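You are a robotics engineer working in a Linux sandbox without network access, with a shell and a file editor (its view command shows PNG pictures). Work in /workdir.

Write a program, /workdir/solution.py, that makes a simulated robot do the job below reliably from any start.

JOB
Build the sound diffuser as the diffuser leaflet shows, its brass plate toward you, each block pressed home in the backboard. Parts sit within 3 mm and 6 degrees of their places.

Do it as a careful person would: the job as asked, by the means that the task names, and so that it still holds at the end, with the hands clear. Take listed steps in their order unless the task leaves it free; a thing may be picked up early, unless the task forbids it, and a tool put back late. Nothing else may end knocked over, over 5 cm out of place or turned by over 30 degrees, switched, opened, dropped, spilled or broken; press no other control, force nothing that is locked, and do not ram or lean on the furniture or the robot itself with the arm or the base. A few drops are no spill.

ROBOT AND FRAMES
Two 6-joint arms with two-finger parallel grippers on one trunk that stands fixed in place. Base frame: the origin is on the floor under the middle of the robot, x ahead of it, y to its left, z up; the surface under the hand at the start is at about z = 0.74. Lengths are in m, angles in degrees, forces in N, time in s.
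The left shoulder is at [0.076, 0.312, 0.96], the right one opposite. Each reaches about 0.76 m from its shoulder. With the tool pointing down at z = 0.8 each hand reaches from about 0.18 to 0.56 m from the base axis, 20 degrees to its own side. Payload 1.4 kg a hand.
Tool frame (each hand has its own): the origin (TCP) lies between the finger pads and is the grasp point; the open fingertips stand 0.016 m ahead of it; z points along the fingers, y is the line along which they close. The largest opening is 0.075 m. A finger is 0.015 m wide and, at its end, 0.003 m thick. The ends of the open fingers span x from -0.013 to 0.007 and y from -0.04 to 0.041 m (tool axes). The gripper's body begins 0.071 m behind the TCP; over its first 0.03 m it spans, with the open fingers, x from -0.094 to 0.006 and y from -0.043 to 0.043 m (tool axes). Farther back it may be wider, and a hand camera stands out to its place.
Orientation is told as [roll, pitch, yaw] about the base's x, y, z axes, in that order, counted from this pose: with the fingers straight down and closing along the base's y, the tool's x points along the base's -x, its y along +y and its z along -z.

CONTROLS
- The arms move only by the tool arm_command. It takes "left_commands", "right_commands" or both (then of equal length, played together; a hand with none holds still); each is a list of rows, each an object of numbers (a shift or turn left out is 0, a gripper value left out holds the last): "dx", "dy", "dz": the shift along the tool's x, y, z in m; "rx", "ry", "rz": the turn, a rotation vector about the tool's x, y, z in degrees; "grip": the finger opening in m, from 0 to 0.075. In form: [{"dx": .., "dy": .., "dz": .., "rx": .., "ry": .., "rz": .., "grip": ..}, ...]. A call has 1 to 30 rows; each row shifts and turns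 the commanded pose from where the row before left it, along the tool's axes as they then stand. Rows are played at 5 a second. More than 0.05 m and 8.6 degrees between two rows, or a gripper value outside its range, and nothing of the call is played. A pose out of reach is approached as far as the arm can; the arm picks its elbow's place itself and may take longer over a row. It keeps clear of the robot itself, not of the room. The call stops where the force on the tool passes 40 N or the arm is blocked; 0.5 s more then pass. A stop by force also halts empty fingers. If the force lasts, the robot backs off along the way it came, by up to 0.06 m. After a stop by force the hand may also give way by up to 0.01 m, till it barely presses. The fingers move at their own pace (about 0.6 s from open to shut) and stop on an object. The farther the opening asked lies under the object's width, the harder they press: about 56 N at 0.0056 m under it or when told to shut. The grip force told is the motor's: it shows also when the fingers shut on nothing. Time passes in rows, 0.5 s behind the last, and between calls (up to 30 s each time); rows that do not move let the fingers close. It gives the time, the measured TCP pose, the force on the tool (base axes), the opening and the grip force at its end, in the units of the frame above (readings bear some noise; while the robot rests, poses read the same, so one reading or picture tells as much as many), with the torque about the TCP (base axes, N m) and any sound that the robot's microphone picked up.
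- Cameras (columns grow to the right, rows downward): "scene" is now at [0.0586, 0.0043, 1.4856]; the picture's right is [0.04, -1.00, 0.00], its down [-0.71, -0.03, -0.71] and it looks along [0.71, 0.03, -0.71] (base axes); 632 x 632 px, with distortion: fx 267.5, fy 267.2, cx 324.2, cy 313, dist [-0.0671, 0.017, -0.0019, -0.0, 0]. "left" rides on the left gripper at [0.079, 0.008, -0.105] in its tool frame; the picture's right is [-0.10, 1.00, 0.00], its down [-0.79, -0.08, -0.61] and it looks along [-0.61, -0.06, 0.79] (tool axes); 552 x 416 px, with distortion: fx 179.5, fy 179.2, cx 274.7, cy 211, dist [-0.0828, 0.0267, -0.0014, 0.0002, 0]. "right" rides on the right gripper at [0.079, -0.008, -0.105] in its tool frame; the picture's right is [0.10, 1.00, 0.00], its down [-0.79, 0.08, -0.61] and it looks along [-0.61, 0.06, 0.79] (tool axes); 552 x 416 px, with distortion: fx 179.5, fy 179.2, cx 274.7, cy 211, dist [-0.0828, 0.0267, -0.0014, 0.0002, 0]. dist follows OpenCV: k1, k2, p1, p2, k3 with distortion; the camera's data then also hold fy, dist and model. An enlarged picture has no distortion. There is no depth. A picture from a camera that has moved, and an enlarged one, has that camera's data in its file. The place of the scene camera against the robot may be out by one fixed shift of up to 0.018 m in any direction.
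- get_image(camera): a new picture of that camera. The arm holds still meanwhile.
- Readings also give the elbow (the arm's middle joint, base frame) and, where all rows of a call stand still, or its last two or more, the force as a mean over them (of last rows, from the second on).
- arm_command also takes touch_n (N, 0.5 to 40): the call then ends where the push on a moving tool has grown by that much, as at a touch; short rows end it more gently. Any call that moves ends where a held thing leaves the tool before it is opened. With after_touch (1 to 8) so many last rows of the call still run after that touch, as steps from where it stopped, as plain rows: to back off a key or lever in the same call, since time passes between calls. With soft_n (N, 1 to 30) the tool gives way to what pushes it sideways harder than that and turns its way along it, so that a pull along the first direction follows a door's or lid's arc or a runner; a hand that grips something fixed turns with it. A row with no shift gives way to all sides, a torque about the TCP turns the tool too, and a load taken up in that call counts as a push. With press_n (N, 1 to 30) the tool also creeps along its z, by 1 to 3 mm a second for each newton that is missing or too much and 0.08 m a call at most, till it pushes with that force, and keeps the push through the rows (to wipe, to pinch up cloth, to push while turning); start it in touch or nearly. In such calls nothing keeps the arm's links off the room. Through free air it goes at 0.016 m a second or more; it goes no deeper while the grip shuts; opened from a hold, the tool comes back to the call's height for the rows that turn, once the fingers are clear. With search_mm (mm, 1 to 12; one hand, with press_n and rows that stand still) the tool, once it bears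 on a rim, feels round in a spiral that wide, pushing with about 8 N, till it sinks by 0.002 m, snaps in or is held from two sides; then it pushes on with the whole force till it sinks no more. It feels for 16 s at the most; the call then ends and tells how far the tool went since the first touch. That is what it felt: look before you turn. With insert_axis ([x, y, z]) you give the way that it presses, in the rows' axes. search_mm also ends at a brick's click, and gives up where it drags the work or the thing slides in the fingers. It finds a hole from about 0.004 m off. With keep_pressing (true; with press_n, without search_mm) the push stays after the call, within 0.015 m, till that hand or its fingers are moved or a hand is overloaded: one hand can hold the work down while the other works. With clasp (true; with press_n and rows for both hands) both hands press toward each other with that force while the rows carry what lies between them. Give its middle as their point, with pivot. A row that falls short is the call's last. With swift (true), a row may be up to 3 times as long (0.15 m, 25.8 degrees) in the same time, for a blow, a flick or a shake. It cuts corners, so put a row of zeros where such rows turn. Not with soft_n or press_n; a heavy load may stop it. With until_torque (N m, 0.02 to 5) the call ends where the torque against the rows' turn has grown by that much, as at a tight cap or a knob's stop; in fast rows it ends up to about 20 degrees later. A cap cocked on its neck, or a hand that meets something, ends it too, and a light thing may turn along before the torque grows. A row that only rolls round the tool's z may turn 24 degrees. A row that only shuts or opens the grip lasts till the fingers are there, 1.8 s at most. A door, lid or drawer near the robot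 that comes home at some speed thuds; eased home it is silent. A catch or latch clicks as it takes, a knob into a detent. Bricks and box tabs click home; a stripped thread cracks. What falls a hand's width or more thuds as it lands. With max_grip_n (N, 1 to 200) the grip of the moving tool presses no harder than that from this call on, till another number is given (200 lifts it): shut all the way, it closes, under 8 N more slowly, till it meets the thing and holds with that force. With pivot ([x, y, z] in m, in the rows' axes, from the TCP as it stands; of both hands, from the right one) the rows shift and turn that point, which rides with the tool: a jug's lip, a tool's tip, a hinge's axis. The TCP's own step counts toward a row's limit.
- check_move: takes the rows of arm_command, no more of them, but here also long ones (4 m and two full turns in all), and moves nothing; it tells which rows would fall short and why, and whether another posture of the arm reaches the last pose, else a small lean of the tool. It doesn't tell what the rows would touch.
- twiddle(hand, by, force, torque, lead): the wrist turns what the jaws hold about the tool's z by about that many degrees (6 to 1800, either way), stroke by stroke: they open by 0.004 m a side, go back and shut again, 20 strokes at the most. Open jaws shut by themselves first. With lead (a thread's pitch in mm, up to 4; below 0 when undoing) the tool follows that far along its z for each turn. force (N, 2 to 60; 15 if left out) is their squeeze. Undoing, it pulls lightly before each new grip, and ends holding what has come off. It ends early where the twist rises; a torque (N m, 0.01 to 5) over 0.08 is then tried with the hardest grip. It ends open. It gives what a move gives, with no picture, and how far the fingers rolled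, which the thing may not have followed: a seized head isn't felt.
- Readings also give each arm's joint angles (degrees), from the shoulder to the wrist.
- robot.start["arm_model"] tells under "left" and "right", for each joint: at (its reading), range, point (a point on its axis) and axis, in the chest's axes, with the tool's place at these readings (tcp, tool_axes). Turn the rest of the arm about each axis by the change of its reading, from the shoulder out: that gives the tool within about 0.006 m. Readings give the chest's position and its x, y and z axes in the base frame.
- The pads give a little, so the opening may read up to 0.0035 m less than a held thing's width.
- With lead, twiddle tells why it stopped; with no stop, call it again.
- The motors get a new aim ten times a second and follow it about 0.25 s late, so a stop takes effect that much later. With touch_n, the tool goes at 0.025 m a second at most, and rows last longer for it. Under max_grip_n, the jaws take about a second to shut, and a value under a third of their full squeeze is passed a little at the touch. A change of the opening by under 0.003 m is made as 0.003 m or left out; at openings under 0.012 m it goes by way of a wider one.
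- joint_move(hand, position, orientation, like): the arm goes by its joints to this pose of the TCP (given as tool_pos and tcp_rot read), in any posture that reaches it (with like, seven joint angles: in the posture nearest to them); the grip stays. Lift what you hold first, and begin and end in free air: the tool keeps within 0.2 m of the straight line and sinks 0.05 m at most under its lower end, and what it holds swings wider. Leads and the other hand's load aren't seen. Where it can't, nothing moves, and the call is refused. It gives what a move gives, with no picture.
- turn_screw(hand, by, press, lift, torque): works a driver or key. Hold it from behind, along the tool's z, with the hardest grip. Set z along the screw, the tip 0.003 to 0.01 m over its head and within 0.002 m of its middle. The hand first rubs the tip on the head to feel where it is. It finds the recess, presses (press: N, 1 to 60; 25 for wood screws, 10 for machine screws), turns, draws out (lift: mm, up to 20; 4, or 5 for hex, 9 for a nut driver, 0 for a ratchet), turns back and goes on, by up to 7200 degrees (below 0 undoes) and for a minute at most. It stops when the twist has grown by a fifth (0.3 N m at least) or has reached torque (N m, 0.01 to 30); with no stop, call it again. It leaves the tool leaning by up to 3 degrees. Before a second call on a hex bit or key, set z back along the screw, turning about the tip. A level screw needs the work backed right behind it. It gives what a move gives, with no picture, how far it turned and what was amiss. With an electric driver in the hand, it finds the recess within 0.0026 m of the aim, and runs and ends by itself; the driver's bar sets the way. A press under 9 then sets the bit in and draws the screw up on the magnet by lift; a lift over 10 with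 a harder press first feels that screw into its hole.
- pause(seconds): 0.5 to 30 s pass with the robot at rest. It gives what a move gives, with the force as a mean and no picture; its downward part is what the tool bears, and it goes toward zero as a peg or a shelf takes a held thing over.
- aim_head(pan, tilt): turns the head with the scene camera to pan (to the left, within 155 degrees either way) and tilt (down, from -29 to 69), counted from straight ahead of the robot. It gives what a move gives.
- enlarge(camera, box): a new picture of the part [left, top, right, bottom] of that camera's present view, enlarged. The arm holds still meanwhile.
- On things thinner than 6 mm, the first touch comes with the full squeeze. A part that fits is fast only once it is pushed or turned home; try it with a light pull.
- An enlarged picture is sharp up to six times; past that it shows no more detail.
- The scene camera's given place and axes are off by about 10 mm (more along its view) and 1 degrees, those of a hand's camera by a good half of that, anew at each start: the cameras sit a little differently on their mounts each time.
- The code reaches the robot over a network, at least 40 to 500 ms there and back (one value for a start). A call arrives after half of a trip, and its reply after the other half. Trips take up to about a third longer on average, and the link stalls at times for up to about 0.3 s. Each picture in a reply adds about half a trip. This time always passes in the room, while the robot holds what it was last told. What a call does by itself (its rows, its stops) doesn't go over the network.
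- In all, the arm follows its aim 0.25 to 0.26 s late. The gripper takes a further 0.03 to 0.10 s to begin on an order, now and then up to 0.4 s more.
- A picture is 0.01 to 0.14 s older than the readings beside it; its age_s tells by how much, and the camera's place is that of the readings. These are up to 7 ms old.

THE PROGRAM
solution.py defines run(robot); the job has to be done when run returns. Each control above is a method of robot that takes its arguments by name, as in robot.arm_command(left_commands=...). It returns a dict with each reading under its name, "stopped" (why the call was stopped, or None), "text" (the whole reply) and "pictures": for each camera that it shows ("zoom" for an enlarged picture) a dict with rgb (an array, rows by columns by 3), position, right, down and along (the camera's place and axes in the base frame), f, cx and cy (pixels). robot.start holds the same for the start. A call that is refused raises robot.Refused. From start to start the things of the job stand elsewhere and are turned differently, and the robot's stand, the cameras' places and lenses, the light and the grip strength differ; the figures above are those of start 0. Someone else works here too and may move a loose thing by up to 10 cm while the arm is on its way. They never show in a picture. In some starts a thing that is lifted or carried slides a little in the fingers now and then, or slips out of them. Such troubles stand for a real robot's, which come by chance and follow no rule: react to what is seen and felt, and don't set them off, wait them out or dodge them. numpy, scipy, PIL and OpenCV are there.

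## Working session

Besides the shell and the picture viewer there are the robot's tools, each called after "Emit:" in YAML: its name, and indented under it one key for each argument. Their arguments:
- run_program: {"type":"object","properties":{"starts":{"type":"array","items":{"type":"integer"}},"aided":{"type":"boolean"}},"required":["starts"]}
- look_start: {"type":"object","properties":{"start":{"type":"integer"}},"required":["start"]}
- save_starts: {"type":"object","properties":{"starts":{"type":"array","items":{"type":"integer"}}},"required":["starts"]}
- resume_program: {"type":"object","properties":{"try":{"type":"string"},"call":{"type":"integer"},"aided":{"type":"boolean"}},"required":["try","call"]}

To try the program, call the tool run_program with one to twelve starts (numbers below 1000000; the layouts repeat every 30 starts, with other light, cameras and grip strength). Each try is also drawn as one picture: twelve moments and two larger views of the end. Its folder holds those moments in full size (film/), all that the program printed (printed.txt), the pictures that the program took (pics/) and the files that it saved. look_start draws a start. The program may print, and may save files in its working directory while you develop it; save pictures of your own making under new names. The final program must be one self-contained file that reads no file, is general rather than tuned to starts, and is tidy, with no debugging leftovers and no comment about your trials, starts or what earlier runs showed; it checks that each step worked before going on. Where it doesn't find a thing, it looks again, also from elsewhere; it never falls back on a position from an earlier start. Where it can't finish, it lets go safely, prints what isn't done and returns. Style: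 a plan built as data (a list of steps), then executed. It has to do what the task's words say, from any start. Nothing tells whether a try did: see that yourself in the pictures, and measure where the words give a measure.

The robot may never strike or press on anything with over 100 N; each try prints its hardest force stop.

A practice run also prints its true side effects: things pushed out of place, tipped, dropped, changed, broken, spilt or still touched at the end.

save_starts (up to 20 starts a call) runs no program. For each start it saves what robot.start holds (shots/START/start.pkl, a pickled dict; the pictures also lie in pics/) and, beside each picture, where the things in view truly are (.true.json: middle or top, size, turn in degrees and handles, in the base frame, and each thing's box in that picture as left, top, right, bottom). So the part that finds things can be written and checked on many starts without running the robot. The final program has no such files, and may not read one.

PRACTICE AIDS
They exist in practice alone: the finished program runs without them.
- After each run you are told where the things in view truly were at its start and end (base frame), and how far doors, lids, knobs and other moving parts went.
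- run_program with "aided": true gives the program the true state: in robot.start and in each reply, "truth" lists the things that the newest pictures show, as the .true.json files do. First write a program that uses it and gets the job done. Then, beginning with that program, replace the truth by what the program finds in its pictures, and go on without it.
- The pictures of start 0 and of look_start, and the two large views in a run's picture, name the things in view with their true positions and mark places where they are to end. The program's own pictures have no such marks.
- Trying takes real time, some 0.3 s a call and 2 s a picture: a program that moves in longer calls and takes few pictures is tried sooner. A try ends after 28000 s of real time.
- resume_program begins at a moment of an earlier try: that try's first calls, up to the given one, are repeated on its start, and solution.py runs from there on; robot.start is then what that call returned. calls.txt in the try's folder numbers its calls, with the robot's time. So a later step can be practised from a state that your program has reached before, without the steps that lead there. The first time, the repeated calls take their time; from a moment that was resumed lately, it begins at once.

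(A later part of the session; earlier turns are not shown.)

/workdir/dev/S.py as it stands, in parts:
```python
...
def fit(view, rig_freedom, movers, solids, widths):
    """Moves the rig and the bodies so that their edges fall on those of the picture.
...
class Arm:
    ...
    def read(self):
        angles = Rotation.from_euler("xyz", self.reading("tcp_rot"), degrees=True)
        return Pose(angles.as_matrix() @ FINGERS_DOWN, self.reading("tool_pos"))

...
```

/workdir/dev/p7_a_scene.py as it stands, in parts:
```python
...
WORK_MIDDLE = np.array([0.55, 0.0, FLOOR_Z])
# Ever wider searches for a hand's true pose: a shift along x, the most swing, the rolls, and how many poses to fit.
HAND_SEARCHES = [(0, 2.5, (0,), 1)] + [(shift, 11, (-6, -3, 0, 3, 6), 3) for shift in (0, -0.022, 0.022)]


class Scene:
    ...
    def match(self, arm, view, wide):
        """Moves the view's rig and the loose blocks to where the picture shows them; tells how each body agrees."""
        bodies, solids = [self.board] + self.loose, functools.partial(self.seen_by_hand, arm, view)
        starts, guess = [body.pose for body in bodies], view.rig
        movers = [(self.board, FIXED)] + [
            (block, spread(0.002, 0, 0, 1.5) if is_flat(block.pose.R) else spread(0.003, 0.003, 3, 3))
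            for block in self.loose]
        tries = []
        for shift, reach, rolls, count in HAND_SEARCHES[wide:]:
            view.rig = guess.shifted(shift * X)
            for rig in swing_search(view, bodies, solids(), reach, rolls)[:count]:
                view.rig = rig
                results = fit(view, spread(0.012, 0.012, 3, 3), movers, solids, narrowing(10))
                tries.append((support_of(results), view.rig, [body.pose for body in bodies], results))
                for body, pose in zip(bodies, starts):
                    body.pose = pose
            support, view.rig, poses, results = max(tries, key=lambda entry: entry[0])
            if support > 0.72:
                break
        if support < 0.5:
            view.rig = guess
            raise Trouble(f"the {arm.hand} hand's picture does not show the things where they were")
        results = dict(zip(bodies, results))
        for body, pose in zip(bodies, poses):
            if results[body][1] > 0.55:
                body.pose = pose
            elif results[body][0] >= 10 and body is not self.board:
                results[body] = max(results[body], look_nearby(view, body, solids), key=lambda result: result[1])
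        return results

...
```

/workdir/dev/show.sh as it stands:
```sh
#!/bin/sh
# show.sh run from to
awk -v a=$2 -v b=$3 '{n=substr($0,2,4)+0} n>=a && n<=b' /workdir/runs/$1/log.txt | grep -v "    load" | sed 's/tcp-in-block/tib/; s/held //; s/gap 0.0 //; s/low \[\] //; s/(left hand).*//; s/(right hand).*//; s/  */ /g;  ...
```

```bash
cd /workdir/dev; python3 - <<'E'
s=open('p7_a_scene.py').read()
s=s.replace("""# Ever wider searches for a hand's true pose: a shift along x, the most swing, the rolls, and how many poses to fit.
HAND_SEARCHES = [(0, 2.5, (0,), 1)] + [(shift, 11, (-6, -3, 0, 3, 6), 3) for shift in (0, -0.022, 0.022)]
""","""# Ever wider searches for a hand's true pose: a shift along x, the most swing, the rolls, how many poses to fit,
# and the support that ends the search.
HAND_SEARCHES = [(0, 2.5, (0,), 1, 0.66)] + [(shift, 11, (-6, -3, 0, 3, 6), 3, 0.8) for shift in (0, -0.022, 0.022)]
""").replace("for shift, reach, rolls, count in HAND_SEARCHES","for shift, reach, rolls, count, enough in HAND_SEARCHES").replace("if support > 0.72:","if support > enough:")
open('p7_a_scene.py','w').write(s)
E
cat tail.py x1.py > e13.py; ./build.sh e13.py; cd ..; python3 -c "import solution"
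```

```text
(no output)
```

Emit:
run_program:
  starts: [1,2,5,7,9,10]
  aided: true

```text
start 1: the program ran to its end; ended at 747 s after 459 calls; force stops 0; side effects: none; picture: runs/026_start1/film.png
truly, at the start (base frame, m): short block middle [0.45, 0.22, 0.768], turned -93.0 degrees; tall block middle [0.61, -0.29, 0.793], turned -93.0 degrees; medium block middle [0.53, -0.215, 0.781], turned -91.0 degrees; tall block middle [0.51, 0.295, 0.793], turned -90.0 degrees; short block middle [0.45, -0.215, 0.768], turned -89.0 degrees; medium block middle [0.45, 0.145, 0.781], turned -83.0 degrees; extra tall block middle [0.53, 0.22, 0.806], turned -86.0 degrees; short block middle [0.53, 0.145, 0.768], turned -88.0 degrees; extra tall block middle [0.51, -0.365, 0.806], turned -83.0 degrees; tall block middle [0.45, -0.29, 0.793], turned -94.0 degrees; short block middle [0.61, 0.145, 0.768], turned -95.0 degrees; extra tall block middle [0.61, 0.22, 0.806], turned -88.0 degrees; medium block middle [0.61, -0.215, 0.781], turned -96.0 degrees; tall block middle [0.53, -0.29, 0.793], turned -97.0 degrees; diffuser backboard middle [0.52, -0.035, 0.761], turned -90.0 degrees; diffuser tray middle [0.56, -0.035, 0.751], turned -90.0 degrees
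truly, at the end (base frame, m): short block middle [0.519, -0.076, 0.779], turned -89.0 degrees; tall block middle [0.477, -0.077, 0.804], turned -90.0 degrees; medium block middle [0.476, -0.035, 0.791], turned -90.0 degrees; tall block middle [0.56, 0.05, 0.804], turned -90.0 degrees; short block middle [0.477, -0.119, 0.779], turned -90.0 degrees; medium block middle [0.518, 0.05, 0.791], turned -90.0 degrees; extra tall block middle [0.518, 0.008, 0.816], turned -89.0 degrees; short block middle [0.476, 0.049, 0.779], turned -90.0 degrees; extra tall block middle [0.519, -0.118, 0.816], turned -90.0 degrees; tall block middle [0.561, -0.118, 0.804], turned -90.0 degrees; short block middle [0.56, 0.008, 0.779], turned -89.0 degrees; extra tall block middle [0.56, -0.034, 0.816], turned -88.0 degrees; medium block middle [0.561, -0.076, 0.791], turned -89.0 degrees; tall block middle [0.476, 0.007, 0.804], turned -90.0 degrees; reel deck zero button middle [0.258, 0.625, 0.894], slid to -0.0 (shut 0.0, open 0.002); reel deck stop button middle [0.216, 0.625, 0.894], slid to -0.0 (shut 0.0, open 0.002)
truly, parts that move: reel deck zero button slides from 0 (shut) to 2 (open) mm: -0 at the start, -0 to -0 on the way, -0 at the end; reel deck stop button slides from 0 (shut) to 2 (open) mm: -0 at the start, -0 to -0 on the way, -0 at the end
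Seat the short block of row 3, column 1: injected drop
Seat the medium block of row 2, column 1: injected drop
Seat the medium block of row 2, column 1: the left arm does not reach [0.483 0.156 0.837]
Seat the medium block of row 2, column 1: injected drop
Seat the medium block of row 2, column 1: injected drop
Seat the medium block of row 3, column 3: the medium block is not where it was
The diffuser is built.

start 2: the program ran to its end; ended at 763 s after 509 calls; force stops 0; side effects: none; picture: runs/026_start2/film.png
truly, at the start (base frame, m): short block middle [0.45, 0.22, 0.768], turned -93.0 degrees; tall block middle [0.61, -0.29, 0.793], turned -93.0 degrees; medium block middle [0.53, -0.215, 0.781], turned -91.0 degrees; tall block middle [0.51, 0.295, 0.793], turned -90.0 degrees; short block middle [0.45, -0.215, 0.768], turned -89.0 degrees; medium block middle [0.45, 0.145, 0.781], turned -83.0 degrees; extra tall block middle [0.53, 0.22, 0.806], turned -86.0 degrees; short block middle [0.53, 0.145, 0.768], turned -88.0 degrees; extra tall block middle [0.51, -0.365, 0.806], turned -83.0 degrees; tall block middle [0.45, -0.29, 0.793], turned -94.0 degrees; short block middle [0.61, 0.145, 0.768], turned -95.0 degrees; extra tall block middle [0.61, 0.22, 0.806], turned -88.0 degrees; medium block middle [0.61, -0.215, 0.781], turned -96.0 degrees; tall block middle [0.53, -0.29, 0.793], turned -97.0 degrees; diffuser backboard middle [0.52, -0.035, 0.761], turned -90.0 degrees; diffuser tray middle [0.56, -0.035, 0.751], turned -90.0 degrees
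truly, at the end (base frame, m): short block middle [0.476, 0.049, 0.779], turned 0.0 degrees; tall block middle [0.561, -0.119, 0.804], turned -90.0 degrees; medium block middle [0.477, -0.035, 0.791], turned -90.0 degrees; tall block middle [0.56, 0.049, 0.804], turned -89.0 degrees; short block middle [0.477, -0.119, 0.779], turned -90.0 degrees; medium block middle [0.518, 0.049, 0.791], turned -89.0 degrees; extra tall block middle [0.561, -0.035, 0.816], turned -89.0 degrees; short block middle [0.519, -0.077, 0.779], turned -89.0 degrees; extra tall block middle [0.519, -0.119, 0.816], turned -90.0 degrees; tall block middle [0.477, 0.007, 0.804], turned -90.0 degrees; short block middle [0.561, 0.007, 0.779], turned -89.0 degrees; extra tall block middle [0.519, 0.007, 0.816], turned -89.0 degrees; medium block middle [0.561, -0.077, 0.791], turned -90.0 degrees; tall block middle [0.477, -0.077, 0.804], turned -90.0 degrees; reel deck zero button middle [0.258, 0.625, 0.894], slid to -0.0 (shut 0.0, open 0.002); reel deck stop button middle [0.216, 0.625, 0.894], slid to -0.0 (shut 0.0, open 0.002)
truly, parts that move: reel deck zero button slides from 0 (shut) to 2 (open) mm: -0 at the start, -0 to -0 on the way, -0 at the end; reel deck stop button slides from 0 (shut) to 2 (open) mm: -0 at the start, -0 to -0 on the way, -0 at the end
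Seat the short block of row 1, column 2: injected drop
Seat the short block of row 1, column 2: injected drop
Seat the short block of row 3, column 1: injected drop
Seat the short block of row 3, column 1: injected drop
Seat the tall block of row 1, column 1: the tall block did not go into its socket
The diffuser is built.

start 5: the program ran to its end; ended at 973 s after 579 calls; force stops 0; side effects: none; picture: runs/026_start5/film.png
truly, at the start (base frame, m): short block middle [0.45, 0.22, 0.768], turned -93.0 degrees; tall block middle [0.61, -0.29, 0.793], turned -93.0 degrees; medium block middle [0.53, -0.215, 0.781], turned -91.0 degrees; tall block middle [0.51, 0.295, 0.793], turned -90.0 degrees; short block middle [0.45, -0.215, 0.768], turned -89.0 degrees; medium block middle [0.45, 0.145, 0.781], turned -83.0 degrees; extra tall block middle [0.53, 0.22, 0.806], turned -86.0 degrees; short block middle [0.53, 0.145, 0.768], turned -88.0 degrees; extra tall block middle [0.51, -0.365, 0.806], turned -83.0 degrees; tall block middle [0.45, -0.29, 0.793], turned -94.0 degrees; short block middle [0.61, 0.145, 0.768], turned -95.0 degrees; extra tall block middle [0.61, 0.22, 0.806], turned -88.0 degrees; medium block middle [0.61, -0.215, 0.781], turned -96.0 degrees; tall block middle [0.53, -0.29, 0.793], turned -97.0 degrees; diffuser backboard middle [0.52, -0.035, 0.761], turned -90.0 degrees; diffuser tray middle [0.56, -0.035, 0.751], turned -90.0 degrees
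truly, at the end (base frame, m): short block middle [0.516, -0.077, 0.779], turned -89.0 degrees; tall block middle [0.474, 0.007, 0.804], turned -90.0 degrees; medium block middle [0.558, -0.077, 0.791], turned -90.0 degrees; tall block middle [0.558, 0.049, 0.804], turned -90.0 degrees; short block middle [0.474, -0.119, 0.779], turned -90.0 degrees; medium block middle [0.516, 0.049, 0.791], turned -90.0 degrees; extra tall block middle [0.516, 0.007, 0.816], turned -89.0 degrees; short block middle [0.474, 0.049, 0.779], turned -90.0 degrees; extra tall block middle [0.516, -0.119, 0.816], turned -91.0 degrees; tall block middle [0.558, -0.119, 0.804], turned -90.0 degrees; short block middle [0.558, 0.007, 0.779], turned -90.0 degrees; extra tall block middle [0.558, -0.035, 0.816], turned -90.0 degrees; medium block middle [0.474, -0.035, 0.791], turned 180.0 degrees; tall block middle [0.474, -0.077, 0.804], turned -90.0 degrees; reel deck zero button middle [0.258, 0.625, 0.894], slid to -0.0 (shut 0.0, open 0.002); reel deck stop button middle [0.216, 0.625, 0.894], slid to -0.0 (shut 0.0, open 0.002)
truly, parts that move: reel deck zero button slides from 0 (shut) to 2 (open) mm: -0 at the start, -0 to -0 on the way, -0 at the end; reel deck stop button slides from 0 (shut) to 2 (open) mm: -0 at the start, -0 to -0 on the way, -0 at the end
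Seat the medium block of row 1, column 4: injected drop
Seat the medium block of row 1, column 4: injected drop
Seat the tall block of row 3, column 2: injected drop
Seat the tall block of row 3, column 2: injected drop
The diffuser is built.

start 7: the program ran to its end; ended at 866 s after 520 calls; force stops 0; side effects: none; picture: runs/026_start7/film.png
truly, at the start (base frame, m): short block middle [0.45, 0.22, 0.768], turned -93.0 degrees; tall block middle [0.61, -0.29, 0.793], turned -93.0 degrees; medium block middle [0.53, -0.215, 0.781], turned -91.0 degrees; tall block middle [0.51, 0.295, 0.793], turned -90.0 degrees; short block middle [0.45, -0.215, 0.768], turned -89.0 degrees; medium block middle [0.45, 0.145, 0.781], turned -83.0 degrees; extra tall block middle [0.53, 0.22, 0.806], turned -86.0 degrees; short block middle [0.53, 0.145, 0.768], turned -88.0 degrees; extra tall block middle [0.51, -0.365, 0.806], turned -83.0 degrees; tall block middle [0.45, -0.29, 0.793], turned -94.0 degrees; short block middle [0.61, 0.145, 0.768], turned -95.0 degrees; extra tall block middle [0.61, 0.22, 0.806], turned -88.0 degrees; medium block middle [0.61, -0.215, 0.781], turned -96.0 degrees; tall block middle [0.53, -0.29, 0.793], turned -97.0 degrees; reel deck zero button middle [0.258, 0.625, 0.894], slid to -0.0 (shut 0.0, open 0.002); reel deck stop button middle [0.216, 0.625, 0.894], slid to -0.0 (shut 0.0, open 0.002)
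truly, at the end (base frame, m): short block middle [0.52, -0.077, 0.779], turned -90.0 degrees; tall block middle [0.478, -0.077, 0.804], turned -90.0 degrees; medium block middle [0.478, -0.035, 0.791], turned -90.0 degrees; tall block middle [0.562, 0.049, 0.804], turned -90.0 degrees; short block middle [0.478, -0.119, 0.779], turned -90.0 degrees; medium block middle [0.52, 0.049, 0.791], turned -90.0 degrees; extra tall block middle [0.52, 0.007, 0.816], turned -89.0 degrees; short block middle [0.478, 0.049, 0.779], turned -90.0 degrees; extra tall block middle [0.52, -0.119, 0.816], turned -90.0 degrees; tall block middle [0.562, -0.119, 0.804], turned -91.0 degrees; extra tall block middle [0.562, -0.035, 0.816], turned -89.0 degrees; medium block middle [0.562, -0.077, 0.791], turned -90.0 degrees; tall block middle [0.478, 0.007, 0.804], turned -90.0 degrees; reel deck zero button middle [0.258, 0.625, 0.894], slid to -0.0 (shut 0.0, open 0.002); reel deck stop button middle [0.216, 0.625, 0.894], slid to -0.0 (shut 0.0, open 0.002); reel deck play button middle [0.174, 0.625, 0.894], slid to -0.0 (shut 0.0, open 0.002)
truly, parts that move: reel deck zero button slides from 0 (shut) to 2 (open) mm: -0 at the start, -0 to -0 on the way, -0 at the end; reel deck stop button slides from 0 (shut) to 2 (open) mm: -0 at the start, -0 to -0 on the way, -0 at the end; reel deck play button slides from 0 (shut) to 2 (open) mm: -0 at the start, -0 to -0 on the way, -0 at the end
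Seat the short block of row 2, column 4: injected drop
Seat the short block of row 3, column 1: injected drop
Seat the short block of row 3, column 1: injected drop
Seat the tall block of row 1, column 1: injected drop
The diffuser is built.

start 9: the program ran to its end; ended at 954 s after 531 calls; force stops 0; side effects: none; picture: runs/026_start9/film.png
truly, at the start (base frame, m): short block middle [0.45, 0.22, 0.768], turned -93.0 degrees; tall block middle [0.61, -0.29, 0.793], turned -93.0 degrees; medium block middle [0.53, -0.215, 0.781], turned -91.0 degrees; tall block middle [0.51, 0.295, 0.793], turned -90.0 degrees; short block middle [0.45, -0.215, 0.768], turned -89.0 degrees; medium block middle [0.45, 0.145, 0.781], turned -83.0 degrees; extra tall block middle [0.53, 0.22, 0.806], turned -86.0 degrees; short block middle [0.53, 0.145, 0.768], turned -88.0 degrees; extra tall block middle [0.51, -0.365, 0.806], turned -83.0 degrees; tall block middle [0.45, -0.29, 0.793], turned -94.0 degrees; short block middle [0.61, 0.145, 0.768], turned -95.0 degrees; extra tall block middle [0.61, 0.22, 0.806], turned -88.0 degrees; medium block middle [0.61, -0.215, 0.781], turned -96.0 degrees; tall block middle [0.53, -0.29, 0.793], turned -97.0 degrees; reel deck zero button middle [0.258, 0.625, 0.894], slid to -0.0 (shut 0.0, open 0.002); reel deck stop button middle [0.216, 0.625, 0.894], slid to -0.0 (shut 0.0, open 0.002)
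truly, at the end (base frame, m): short block middle [0.474, 0.05, 0.779], turned -90.0 degrees; tall block middle [0.475, -0.076, 0.804], turned -90.0 degrees; medium block middle [0.475, -0.034, 0.791], turned -90.0 degrees; tall block middle [0.558, 0.05, 0.804], turned -89.0 degrees; short block middle [0.476, -0.118, 0.779], turned -89.0 degrees; medium block middle [0.516, 0.05, 0.791], turned -89.0 degrees; extra tall block middle [0.559, -0.034, 0.816], turned -89.0 degrees; short block middle [0.517, -0.076, 0.779], turned -89.0 degrees; extra tall block middle [0.518, -0.118, 0.816], turned -90.0 degrees; tall block middle [0.475, 0.008, 0.804], turned -90.0 degrees; extra tall block middle [0.517, 0.008, 0.816], turned -89.0 degrees; medium block middle [0.559, -0.076, 0.791], turned -89.0 degrees; tall block middle [0.56, -0.118, 0.804], turned -90.0 degrees; reel deck zero button middle [0.258, 0.625, 0.894], slid to -0.0 (shut 0.0, open 0.002); reel deck stop button middle [0.216, 0.625, 0.894], slid to -0.0 (shut 0.0, open 0.002); reel deck play button middle [0.174, 0.625, 0.894], slid to -0.0 (shut 0.0, open 0.002)
truly, parts that move: reel deck zero button slides from 0 (shut) to 2 (open) mm: -0 at the start, -0 to -0 on the way, -0 at the end; reel deck stop button slides from 0 (shut) to 2 (open) mm: -0 at the start, -0 to -0 on the way, -0 at the end; reel deck play button slides from 0 (shut) to 2 (open) mm: -0 at the start, -0 to -0 on the way, -0 at the end
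Seat the short block of row 2, column 4: injected drop
Seat the short block of row 3, column 1: the short block is not where it was
Seat the tall block of row 1, column 1: injected drop
Seat the tall block of row 1, column 1: injected drop
Seat the tall block of row 1, column 1: injected drop
The diffuser is built.

start 10: the program ran to its end; ended at 561 s after 367 calls; force stops 0; side effects: none; picture: runs/026_start10/film.png
truly, at the start (base frame, m): short block middle [0.45, 0.22, 0.768], turned -93.0 degrees; tall block middle [0.61, -0.29, 0.793], turned -93.0 degrees; medium block middle [0.53, -0.215, 0.781], turned -91.0 degrees; tall block middle [0.51, 0.295, 0.793], turned -90.0 degrees; short block middle [0.45, -0.215, 0.768], turned -89.0 degrees; medium block middle [0.45, 0.145, 0.781], turned -83.0 degrees; extra tall block middle [0.53, 0.22, 0.806], turned -86.0 degrees; short block middle [0.53, 0.145, 0.768], turned -88.0 degrees; extra tall block middle [0.51, -0.365, 0.806], turned -83.0 degrees; tall block middle [0.45, -0.29, 0.793], turned -94.0 degrees; short block middle [0.61, 0.145, 0.768], turned -95.0 degrees; extra tall block middle [0.61, 0.22, 0.806], turned -88.0 degrees; medium block middle [0.61, -0.215, 0.781], turned -96.0 degrees; tall block middle [0.53, -0.29, 0.793], turned -97.0 degrees; reel deck zero button middle [0.258, 0.625, 0.894], slid to -0.0 (shut 0.0, open 0.002); reel deck stop button middle [0.216, 0.625, 0.894], slid to -0.0 (shut 0.0, open 0.002)
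truly, at the end (base frame, m): short block middle [0.476, 0.049, 0.779], turned -90.0 degrees; tall block middle [0.476, -0.077, 0.804], turned -90.0 degrees; medium block middle [0.476, -0.035, 0.791], turned -90.0 degrees; tall block middle [0.56, 0.049, 0.804], turned -90.0 degrees; short block middle [0.476, -0.119, 0.779], turned -90.0 degrees; medium block middle [0.518, 0.049, 0.791], turned -90.0 degrees; extra tall block middle [0.56, -0.035, 0.816], turned -89.0 degrees; short block middle [0.518, -0.077, 0.779], turned -90.0 degrees; extra tall block middle [0.598, -0.174, 0.77], turned -86.0 degrees; tall block middle [0.56, -0.119, 0.804], turned -91.0 degrees; extra tall block middle [0.518, 0.007, 0.816], turned -89.0 degrees; medium block middle [0.56, -0.077, 0.791], turned -90.0 degrees; tall block middle [0.476, 0.007, 0.804], turned -90.0 degrees; reel deck zero button middle [0.258, 0.625, 0.894], slid to -0.0 (shut 0.0, open 0.002); reel deck stop button middle [0.216, 0.625, 0.894], slid to -0.0 (shut 0.0, open 0.002); reel deck play button middle [0.174, 0.625, 0.894], slid to -0.0 (shut 0.0, open 0.002)
truly, parts that move: reel deck zero button slides from 0 (shut) to 2 (open) mm: -0 at the start, -0 to -0 on the way, -0 at the end; reel deck stop button slides from 0 (shut) to 2 (open) mm: -0 at the start, -0 to -0 on the way, -0 at the end; reel deck play button slides from 0 (shut) to 2 (open) mm: -0 at the start, -0 to -0 on the way, -0 at the end
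Seat the tall block of row 1, column 5: injected drop
Seat the extra tall block of row 2, column 5: injected drop
Seat the extra tall block of row 2, column 5: no hand can bring a extra tall block to its socket
Seat the extra tall block of row 2, column 5: no hand can bring a extra tall block to its socket
Seat the extra tall block of row 2, column 5: no hand can bring a extra tall block to its socket
Seat the extra tall block of row 2, column 5: no hand can bring a extra tall block to its socket
Seat the extra tall block of row 2, column 5: no hand can bring a extra tall block to its socket
Seat the extra tall block of row 2, column 5: no hand can bring a extra tall block to its socket
Seat the extra tall block of row 2, column 5: no hand can bring a extra tall block to its socket
Seat the extra tall block of row 2, column 5: no hand can bring a extra tall block to its socket
Seat the extra tall block of row 2, column 5: no hand can bring a extra tall block to its socket
Seat the extra tall block of row 2, column 5: no hand can bring a extra tall block to its socket
Seat the extra tall block of row 2, column 5: no hand can bring a extra tall block to its socket
Not done: Seat the extra tall block of row 2, column 5; Move the hands clear; Check the diffuser
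```

```bash
cd /workdir; ov(){ grep -v '  move\|  look\|  push\|  grip\|\] pick$\|\] lower$\|\] press$\|  check \|snap\|LOAD\|search_by\|regroup\|put_down\|calibrate' runs/$1/log.txt | sed 's/0.055999999999999994/0.056/; s/  */ /g; s/survey \(.\{40\}\).*lacking/survey \1 lacking/; s/z \[[^]]*\] //' | awk '/choose/ && /near None/ {next} NR>2 {print}' | cut -c1-200; }; ov 026_start10 | head -32; echo; ov 026_start1 | sed -n 6,36p; ls runs/026_start10/film | tr '\n' ' '
```

```text
[ 202 321.9] INJECT drop
[ 203 323.2] PRINT Seat the tall block of row 1, column 5: injected drop
[ 206 327.5] ODD tall block [0.607, -0.286, 0.793] yaw -92.0 tilt 0
[ 208 327.5] find_loose 2.7s [('t', 600, -296, 762, -3)]
[ 208 327.5] survey 2.9s board [509.3 -44.1 772. ] 0.4 [('t' lacking {}
[ 257 396.4] find_loose 1.1s [('t', 599, -295, 762, -2)]
[ 257 396.4] examine 1.1s ('t', 599, -295, 762, -2) -> ('t', 599, -295, 762, -2) 
[ 350 529.3] INJECT drop
[ 351 532.3] !! arm_command ['heard: thud'] 
[ 351 532.3] PRINT Seat the extra tall block of row 2, column 5: injected drop
[ 353 535.2] ODD extra tall block [0.598, -0.174, 0.77] yaw -86.0 tilt 90
[ 355 535.2] find_loose 2.9s []
[ 357 535.2] find_loose 3.3s [('e', 'FALLEN', [575, -178, 789], [0.99, 0.03, -0.12])]
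[ 357 535.2] survey 6.4s board [509.5 -43.9 772. ] 0.5 [('e' lacking {}
[ 357 535.2] choose ('extra tall', (1, 4)) 1.3s none
[ 357 535.2] PRINT Seat the extra tall block of row 2, column 5: no hand can bring a extra tall block to its socket
[ 358 535.2] survey 0.2s board [509.5 -43.8 772. ] 0.5 [('e' lacking {}
[ 358 535.2] choose ('extra tall', (1, 4)) 1.4s none
[ 358 535.2] PRINT Seat the extra tall block of row 2, column 5: no hand can bring a extra tall block to its socket
[ 359 535.2] survey 0.2s board [509.5 -43.8 772. ] 0.5 [('e' lacking {}
[ 359 535.2] choose ('extra tall', (1, 4)) 1.4s none
[ 359 535.2] PRINT Seat the extra tall block of row 2, column 5: no hand can bring a extra tall block to its socket
[ 360 535.2] survey 0.2s board [509.5 -43.9 772. ] 0.5 [('e' lacking {}
[ 360 535.2] choose ('extra tall', (1, 4)) 1.4s none
[ 360 535.2] PRINT Seat the extra tall block of row 2, column 5: no hand can bring a extra tall block to its socket
[ 361 535.2] survey 0.2s board [509.5 -43.9 772. ] 0.5 [('e' lacking {}
[ 361 535.2] choose ('extra tall', (1, 4)) 1.3s none
[ 361 535.2] PRINT Seat the extra tall block of row 2, column 5: no hand can bring a extra tall block to its socket
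[ 362 535.2] survey 0.2s board [509.5 -43.8 772. ] 0.5 [('e' lacking {}
[ 362 535.2] choose ('extra tall', (1, 4)) 1.3s none
[ 362 535.2] PRINT Seat the extra tall block of row 2, column 5: no hand can bring a extra tall block to its socket
[ 363 535.2] survey 0.2s board [509.5 -43.8 772. ] 0.5 [('e' lacking {}

[ 69 114.2] examine 1.5s ('s', 502, 141, 762, 2) -> ('s', 502, 139, 762, 1) 
[ 134 212.9] INJECT drop
[ 135 214.6] PRINT Seat the medium block of row 2, column 1: injected drop
[ 138 219.3] ODD medium block [0.505, 0.145, 0.77] yaw -158.0 tilt 90
[ 140 219.3] find_loose 2.9s [('m', 'FALLEN', [478, 146, 770], [0.35, 0.94, 0.0])]
[ 140 219.3] survey 3.2s board [489.8 -41. 772. ] 0.0 [('t', lacking {}
[ 140 219.3] choose ('medium', (1, 0)) 2.8s left ('m', 'FALLEN', [478, 146, 770], [0.35, 0.94, 0.0]) yaw 69 slant 15 tib [-6.8 0. 23.2] open 0.056 cost 14.3 near 0.04
[ 142 229.7] find_loose 1.1s [('m', 'FALLEN', [479, 145, 770], [0.36, 0.93, 0.0])]
[ 142 229.7] examine 1.2s ('m', 'FALLEN', [478, 146, 770], [0.35, 0.94, 0.0]) -> ('m', 'FALLEN', [479, 145, 770], [0.36, 0.93, 0.0]) 
[ 142 229.7] choose ('medium', (1, 0)) 3.3s left ('m', 'FALLEN', [479, 145, 770], [0.36, 0.93, 0.0]) yaw -111 slant 5 tib [ 7. 0. 36.9] open 0.056 cost 13.7 near 0.04
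[ 142 229.7] PRINT Seat the medium block of row 2, column 1: the left arm does not reach [0.483 0.156 0.837]
[ 144 238.1] survey 0.2s board [489.8 -41. 772. ] 0.0 [('t', lacking {}
[ 144 238.1] choose ('medium', (1, 0)) 14.8s left ('t', 483, 289, 762, 1) yaw 1 slant 15 tib [-1.8 0. 69.3] open 0.056 cost 1.0 near 0.45
[ 150 261.6] place_for 0.1s ('t', 333, 443, 752, 0) yaw 0 slant 15 cost 0.1
[ 151 262.8] INJECT drop
[ 152 265.9] PRINT Seat the medium block of row 2, column 1: injected drop
[ 155 268.8] ODD tall block [0.382, 0.422, 0.783] yaw -91.0 tilt 0
[ 157 268.8] find_loose 3.2s [('t', 355, 422, 752, -1)]
[ 157 268.8] survey 3.5s board [489.8 -41. 772. ] 0.0 [('t', lacking {}
[ 157 268.8] choose ('medium', (1, 0)) 10.3s left ('e', 503, 214, 762, 3) yaw 3 slant 25 tib [-3. 0. 93.8] open 0.056 cost 2.7 near 0.45
[ 163 292.0] place_for 0.1s ('e', 332, 323, 752, 0) yaw 0 slant 25 cost 1.6
[ 169 301.6] put at ('e', 332, 323, 752, 0)
[ 169 301.6] choose ('medium', (1, 0)) 2.4s left ('m', 'FALLEN', [479, 145, 770], [0.36, 0.93, 0.0]) yaw -111 slant 35 tib [ 5.7 0. 41.5] open 0.056 cost 11.5 near 0.04
[ 172 310.0] ODD extra tall block [0.358, 0.325, 0.796] yaw -90.0 tilt 0
[ 176 315.6] place_for 0.1s ('m', 332, 203, 752, -90) yaw -90 slant 49 cost 6.9
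[ 177 316.8] INJECT drop
[ 178 319.0] PRINT Seat the medium block of row 2, column 1: injected drop
[ 181 325.0] ODD medium block [0.461, 0.167, 0.77] yaw -116.0 tilt 90
[ 183 325.0] find_loose 2.9s [('m', 'FALLEN', [434, 168, 770], [0.29, 0.96, 0.0])]
[ 183 325.0] survey 3.2s board [489.8 -41. 772. ] 0.0 [('t', lacking {}
[ 183 325.0] choose ('medium', (1, 0)) 2.0s left ('m', 'FALLEN', [434, 168, 770], [0.29, 0.96, 0.0]) yaw 73 slant 35 tib [-5.7 -0. 41.5] open 0.056 cost 7.5 near 0.04
00_0s.png 01_26s.png 02_57s.png 03_81s.png 04_105s.png 05_136s.png 06_181s.png 07_226s.png 08_283s.png 09_352s.png 10_459s.png 11_561s.png 
```

View /workdir/runs/026_start10/film.png

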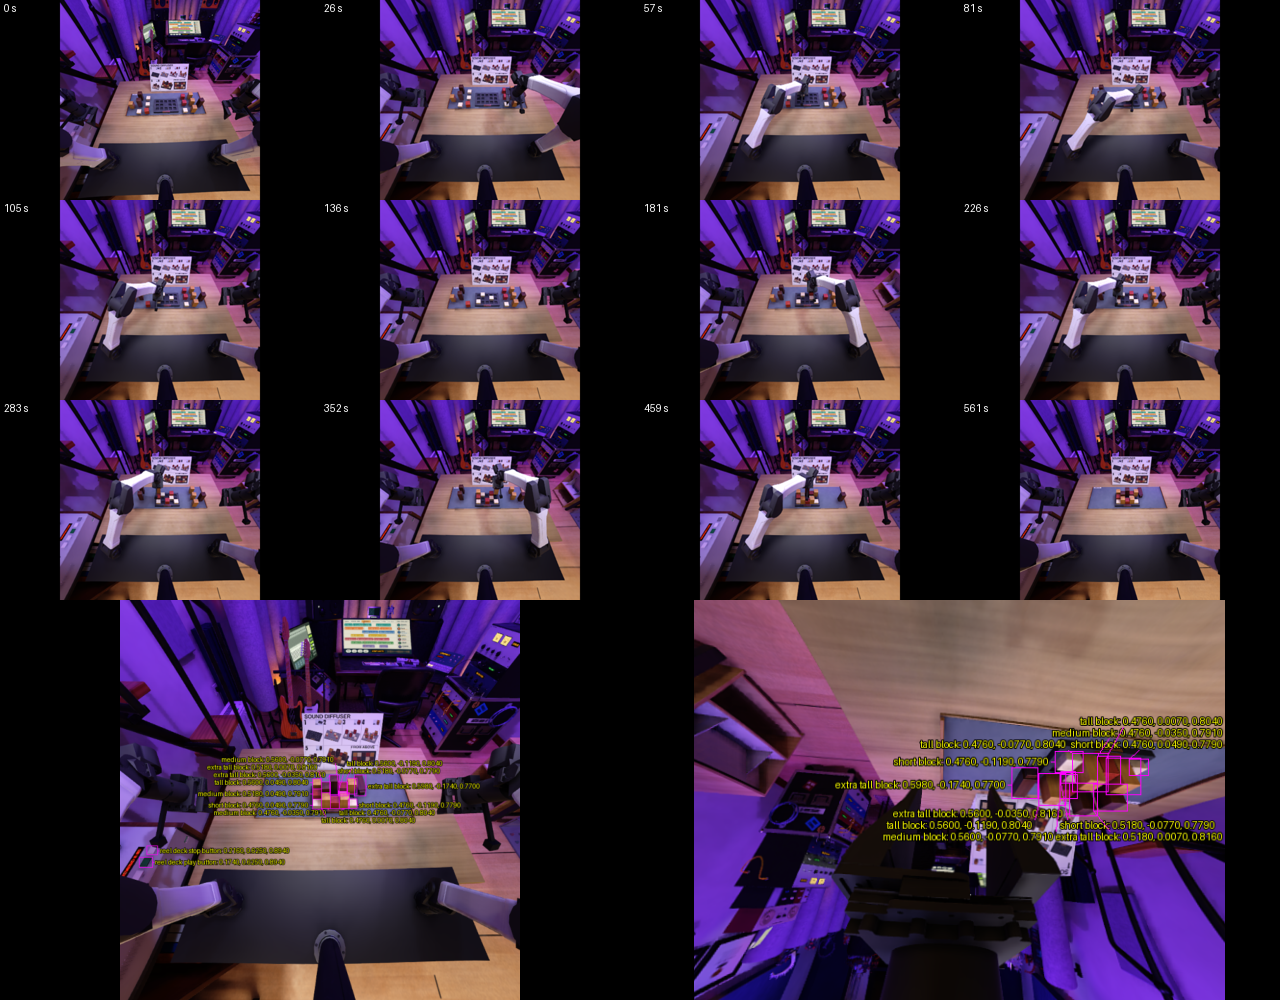

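```bash
cd /workdir; n=$(grep "did not go into" runs/026_start2/log.txt | cut -c2-5); dev/show.sh 026_start2 $((n-52)) $((n+16)) 165 | grep -v "ODD\|survey" | sed 's/left //; s/gap 0.0[0-9]* //; s/err \[[^]]*\] \[[^]]*\]//; s/0\.[0-9]s sup//'
```

```text
[264 411.9] move 1 to [571.8 53.5 903.7] miss [0.4 -0.2 -1. ] F [0.5 0. -2.5] off [1.2 -0.7 65. ] rot [-0.2 -0.1 -0.2] tib [-3.8 0.3 65.7]
[265 414.0] move 1 to [571.8 53.8 892.7] miss [-0.7 0.6 -1.2] F [-2.1 1.1 -0.7] off [0.1 0.7 53.8] rot [0.1 -0. -0.1] tib [-3.8 0.3 65.7]
[266 414.0] look  0.93 n 263  off [1.7 0.6 54. ] rot [0.1 -0.5 -0.3] tib [-4.5 0.3 65.8]
[267 416.1] move 1 to [571.1 53.9 879.8] miss [1.1 -1.3 3.3] F [1.1 -0.7 -0.2] off [2.4 -1.6 45.3] rot [-0.2 -0.5 0. ] tib [-4.5 0.3 65.8]
[268 416.1] look  0.93 n 265  off [3.4 -1.1 46.4] rot [-0.1 -0.6 0. ] tib [-4.5 0.3 65.8]
[269 418.6] move 1 to [573. 53. 903.7] miss [1.2 2.2 -0.7] F [-1.3 -0.2 -1.4] off [4.4 1.3 65.3] rot [-0. -0.5 0. ] tib [-4.5 0.3 65.8]
[270 420.6] move 1 to [571. 53.9 892.8] miss [0.4 -0.7 0.2] F [-0.5 -0.4 0.5] off [1.3 -0.6 55.2] rot [0.1 -0.2 0.1] tib [-4.5 0.3 65.8]
[271 420.6] look  0.92 n 261  off [2.1 0.3 55.4] rot [0.3 -0.2 -0.1] tib [-4.6 0.4 65.8]
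[272 422.8] move 1 to [571. 53.9 879.8] miss [0.5 -0.8 3.6] F [0.2 -0.1 1.2] off [1.5 -0.9 45.6] rot [-0.1 -0.2 0.3] tib [-4.6 0.4 65.8]
[273 422.8] look  0.93 n 270  off [1.1 -0.4 46. ] rot [-0. 0.1 0.4] tib [-3.9 0.3 65.7]
[274 425.5] move 1 to [572.2 53.5 903.7] miss [0.4 0.2 0.6] F [-0.3 0. -1.1] off [1.4 -0.1 66.6] rot [0. 0.2 0.5] tib [-3.9 0.3 65.7]
[275 427.0] move 1 to [571.6 53.9 892.7] miss [-1.4 1.1 -3.9] F [3.5 -2.3 -1.3] off [-1.1 1.5 51.1] rot [0.3 0.3 -0.1] tib [-3.9 0.3 65.7]
[276 427.0] look  0.93 n 270  off [1. 1.2 50.9] rot [0.4 -0.1 -0.2] tib [-4.5 0.4 65.8]
[277 430.2] move 1 to [571. 53.9 879.8] miss [2. 0.5 4.3] F [0.5 -0.3 -0.3] off [3.4 0.2 46.4] rot [-0.2 -0.6 0.2] tib [-4.5 0.4 65.8]
[278 430.2] look  0.92 n 264  off [3.9 -1.4 49.2] rot [-0.2 -0.8 -0. ] tib [-4.6 0.4 65.9]
[279 432.8] move 1 to [573.2 52.8 903.8] miss [-0.9 0.1 -1.1] F [0.1 1.4 -2.1] off [2.6 -1. 64.8] rot [0. -0.5 -0.2] tib [-4.6 0.4 65.9]
[280 434.8] move 1 to [571. 54. 892.9] miss [1.4 1.1 2.8] F [0.6 0.2 0. ] off [2.4 1. 57.8] rot [-0.1 -0.3 0.2] tib [-4.6 0.4 65.9]
[281 434.8] look  0.92 n 263  off [2.2 -0.4 58.4] rot [0.1 -0.5 -0.2] tib [-4.5 0.4 65.8]
[282 436.9] move 1 to [571.1 53.9 879.8] miss [0.6 -0.4 3.7] F [0.1 -0.3 -0.1] off [1.8 -0.5 45.8] rot [-0.2 -0.4 0.1] tib [-4.5 0.4 65.8]
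[283 436.9] look  0.93 n 270  off [2.4 -1. 46.7] rot [-0.2 -0.4 0.1] tib [-4.6 0.4 65.7]
[284 439.4] move 1 to [572.2 53.1 903.7] miss [0.1 -0.3 0.7] F [0. 0.5 -1.1] off [2.4 -1.2 66.6] rot [-0. -0.3 -0. ] tib [-4.6 0.4 65.7]
[285 441.1] move 1 to [571. 54. 892.7] miss [1.5 0.3 4.1] F [2.2 -0.7 0.7] off [2.6 0.3 59.2] rot [-0. -0.3 0.1] tib [-4.6 0.4 65.7]
[286 441.1] look  0.92 n 266  off [2. -0.6 58.2] rot [0.1 -0.3 -0.1] tib [-4.5 0.4 65.8]
[287 444.1] move 1 to [571.1 54. 879.8] miss [0.4 0.2 1.2] F [-1.5 0.6 -0.9] off [1.3 0.1 43.2] rot [-0.1 -0.1 0.2] tib [-4.5 0.4 65.8]
[288 444.1] look  0.93 n 272  off [1.5 -0.8 45.2] rot [-0.1 -0.1 0.2] tib [-4.3 0.3 65.6]
[289 446.7] move 1 to [572. 53.2 903.6] miss [0.7 -0.8 0.6] F [0. 1.5 -1.5] off [2.2 -1.6 66.6] rot [0. -0. 0.] tib [-4.3 0.3 65.6]
[290 448.1] move 1 to [571.3 53.9 892.6] miss [1.5 0.6 3.1] F [3.7 -2.6 -0.3] off [2.5 0.6 58.2] rot [0. -0.2 0.1] tib [-4.3 0.3 65.6]
[291 448.1] look  0.92 n 264  off [2.7 -0.5 57.4] rot [0.1 -0.4 -0.1] tib [-4.6 0.4 65.8]
[292 451.4] move 1 to [571. 53.9 879.8] miss [1.2 -0.1 2.9] F [-0.1 0.6 0.1] off [2.3 -0.3 44.9] rot [-0.2 -0.3 0.2] tib [-4.6 0.4 65.8]
[293 451.4] look  0.92 n 268  off [2.8 -0.9 47.4] rot [-0.1 -0.4 0.2] tib [-4.6 0.4 65.8]
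[294 453.9] move 1 to [572.6 53.2 903.7] miss [0.4 -0.6 -0.3] F [0. 0.8 -2.8] off [3.1 -1.4 65.7] rot [-0. -0.4 0. ] tib [-4.6 0.4 65.8]
[295 455.4] move 1 to [571. 54. 892.8] miss [1.1 1.1 0.3] F [3.2 -3.2 -1.2] off [1.9 1.2 55.3] rot [0. -0.1 0.2] tib [-4.6 0.4 65.8]
[296 455.4] look  0.93 n 267  off [1.7 -0. 54.4] rot [0.2 -0.1 -0. ] tib [-4.6 0.4 65.8]
[297 458.7] move 1 to [571. 54. 879.8] miss [0.6 -0.6 1.1] F [0.6 -0.3 -0.8] off [1.5 -0.7 43.2] rot [-0.1 -0.3 -0.1] tib [-4.6 0.4 65.8]
[298 458.7] look  0.93 n 268  off [1.5 -1.3 45.8] rot [-0.1 -0.2 -0.1] tib [-3.9 0.3 65.7]
[299 461.2] move 1 to [572.2 52.8 903.7] miss [0.9 -1.6 0.8] F [0.3 0.1 -2.2] off [2.5 -2.8 66.8] rot [-0.1 -0.3 0. ] tib [-3.9 0.3 65.7]
[300 462.9] move 1 to [571.7 53.9 892.7] miss [1.7 0.3 2.7] F [3.2 -1.7 0.6] off [2.9 0.4 57.7] rot [0.1 -0.5 -0.1] tib [-3.9 0.3 65.7]
[301 462.9] look  0.93 n 263  off [2.7 -1. 55.7] rot [0.2 -0.7 -0.3] tib [-4.5 0.4 65.8]
[302 466.2] move 1 to [571. 54. 879.8] miss [-0.4 -1.6 1.6] F [-1.5 0. 0.7] off [0.8 -1.8 43.6] rot [-0.1 -0.4 -0.2] tib [-4.5 0.4 65.8]
[303 466.2] look  0.93 n 268  off [1.3 -1.8 45.7] rot [-0.2 -0.5 -0.3] tib [-4.3 0.4 65.7]
[304 468.7] move 1 to [571.3 52.4 903.7] miss [0.5 -1.1 -1.1] F [0.9 -0.1 -2.6] off [2. -2.9 64.9] rot [-0.1 -0.6 -0.5] tib [-4.3 0.4 65.7]
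[305 470.8] move 1 to [571.3 53.9 892.7] miss [0.7 0.2 1.6] F [1.2 -0.2 -0.1] off [1.9 -0. 56.6] rot [-0.2 -0.4 -0.1] tib [-4.3 0.4 65.7]
[306 470.8] look  0.93 n 259  off [2.4 -1.8 57.4] rot [-0.1 -0.6 -0.3] tib [-4.6 0.4 65.8]
[307 472.9] move 1 to [571. 54. 879.8] miss [-0. -1.2 1. ] F [-0.6 0.4 -0.2] off [0.9 -1.3 43. ] rot [-0.1 -0.2 -0.1] tib [-4.6 0.4 65.8]
[308 472.9] look  0.92 n 274  off [0.7 -1.4 43.9] rot [-0. 0.1 -0.1] tib [-4.4 0.4 65.7]
[309 474.4] move 1 to [571.2 55.1 867.7] miss [-0.2 -0.4 2.6] F [0.2 -0.5 -0.2] off [0.5 0.7 32.6] rot [-0.1 -0. -0.1] tib [-4.4 0.4 65.7]
[310 474.4] look  0.92 n 290  off [1.5 -1. 33.4] rot [-0. -0.6 -0.3] tib [-4.2 0.4 65.7]
[311 476.7] move 1 to [571.4 55.1 854.7] miss [0.1 -1.7 2. ] F [0.5 -1.1 0.4] off [1.1 -0.8 19. ] rot [-0.3 -0.3 -0.3] tib [-4.2 0.4 65.7]
[312 476.7] look  0.92 n 296  off [2.3 -0.4 19.8] rot [-0.1 -0.7 -0.3] tib [-4.1 0.4 66. ]
[313 479.0] move 1 to [572.3 53.7 865.9] miss [-0.8 -1.1 -1.6] F [0.5 0.1 -1.9] off [1.4 -1.5 26.4] rot [-0. -0.7 -0.6] tib [-4.1 0.4 66. ]
[314 481.1] move 1 to [569.5 53.9 855. ] miss [2. 1. 3.1] F [-0.2 0.1 0.2] off [1.2 0.8 20.1] rot [-0.2 -0.5 0.2] tib [-4.1 0.4 66. ]
[315 481.1] look  0.92 n 298  off [1.7 0.2 20.3] rot [-0.1 -0.5 -0. ] tib [-4.1 0.4 66. ]
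[316 483.0] move 1 to [571.5 55.1 855. ] miss [0.5 -0.8 2.9] F [-2.3 2. -0.8] off [1.5 0.3 19.9] rot [-0.1 -0.3 0. ] tib [-4.1 0.4 66. ]
[316 483.0] PRINT Seat the tall block of row 1, column 1: the tall block did not go into its socket
[316 483.0] regroup
[317 484.6] move 1 to [572. 54.4 913.7] miss [3.3 -4.1 1.9] F [-0.4 -0.4 -0.7] off [5.8 -4.4 77.8] rot [-0.6 -1.1 -0.2] tib [-4.1 0.4 66. ]
[318 489.8] move 5 to [300. 400. 1000.] miss [-0.8 -1.4 4.3] F [-0.1 -0.9 -2. ] off [-197.4 345.8 166.5] rot [1.1 8.5 -0.3] tib [-4.1 0.4 66. ]
[319 489.8] search_by_hand
[319 489.8] lower
[320 495.4] move 5 to [569.6 54.6 913.7] miss [0.7 -1.7 2.2] F [-3.3 2.2 -1.4] off [1. -1.8 77.9] rot [-0.2 -0.3 0.1] tib [-4.1 0.4 66. ]
[321 495.4] look  0.93 n 251  off [0.4 0. 79.3] rot [-0.1 0.5 0.3] tib [-4.6 0.4 65.8]
[322 496.9] move 1 to [569.8 54.6 892.8] miss [-0.3 0.6 0.5] F [3.3 -1. -0.8] off [0.3 1. 55.5] rot [0.4 0. 0.1] tib [-4.6 0.4 65.8]
[323 496.9] look  0.93 n 265  off [2.2 0.5 55.8] rot [0.2 -0.3 0.3] tib [-4.6 0.4 65.8]
[324 500.2] move 1 to [569.8 54.6 879.8] miss [1.2 1.6 0.8] F [-0.9 -0.1 -0.8] off [2.2 1.7 42.9] rot [0.1 -0.2 0.2] tib [-4.6 0.4 65.8]
[325 500.2] look  0.93 n 269  off [1.9 0.2 45.4] rot [0.1 -0.3 0.1] tib [-4.1 0.3 65.7]
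[326 502.8] move 1 to [571.2 54.5 903.6] miss [-0.4 0.1 -2.5] F [0.5 -0.2 -3.2] off [1.2 0.8 63.5] rot [0.6 -0. 0.1] tib [-4.1 0.3 65.7]
[327 504.3] move 1 to [570.4 54.5 892.7] miss [1.8 0.6 2.7] F [2.5 -1.8 -0.8] off [3. 0.9 57.8] rot [0.3 -0.4 0.2] tib [-4.1 0.3 65.7]
[328 504.3] look  0.92 n 265  off [2.5 1.4 56.5] rot [0.4 -0.5 0.3] tib [-4.7 0.4 65.8]
[329 507.6] move 1 to [569.7 54.6 879.8] miss [1.1 0.4 0.5] F [-1.3 -0.3 0.1] off [2.2 0.5 42.5] rot [0.1 -0.3 0.1] tib [-4.7 0.4 65.8]
[330 507.6] look  0.92 n 270  off [2.3 -0.1 45. ] rot [0.1 -0.5 0.2] tib [-4.2 0.3 65.7]
[331 509.3] move 1 to [570.2 55.7 867.7] miss [1.4 -0.9 1.1] F [0.6 0.5 0.7] off [2.5 0.4 31.1] rot [0.1 -0.4 0.2] tib [-4.2 0.3 65.7]
[332 509.3] look  0.93 n 286  off [2.7 -0. 32.2] rot [0.1 -0.8 0.2] tib [-4.1 0.3 65.6]
```

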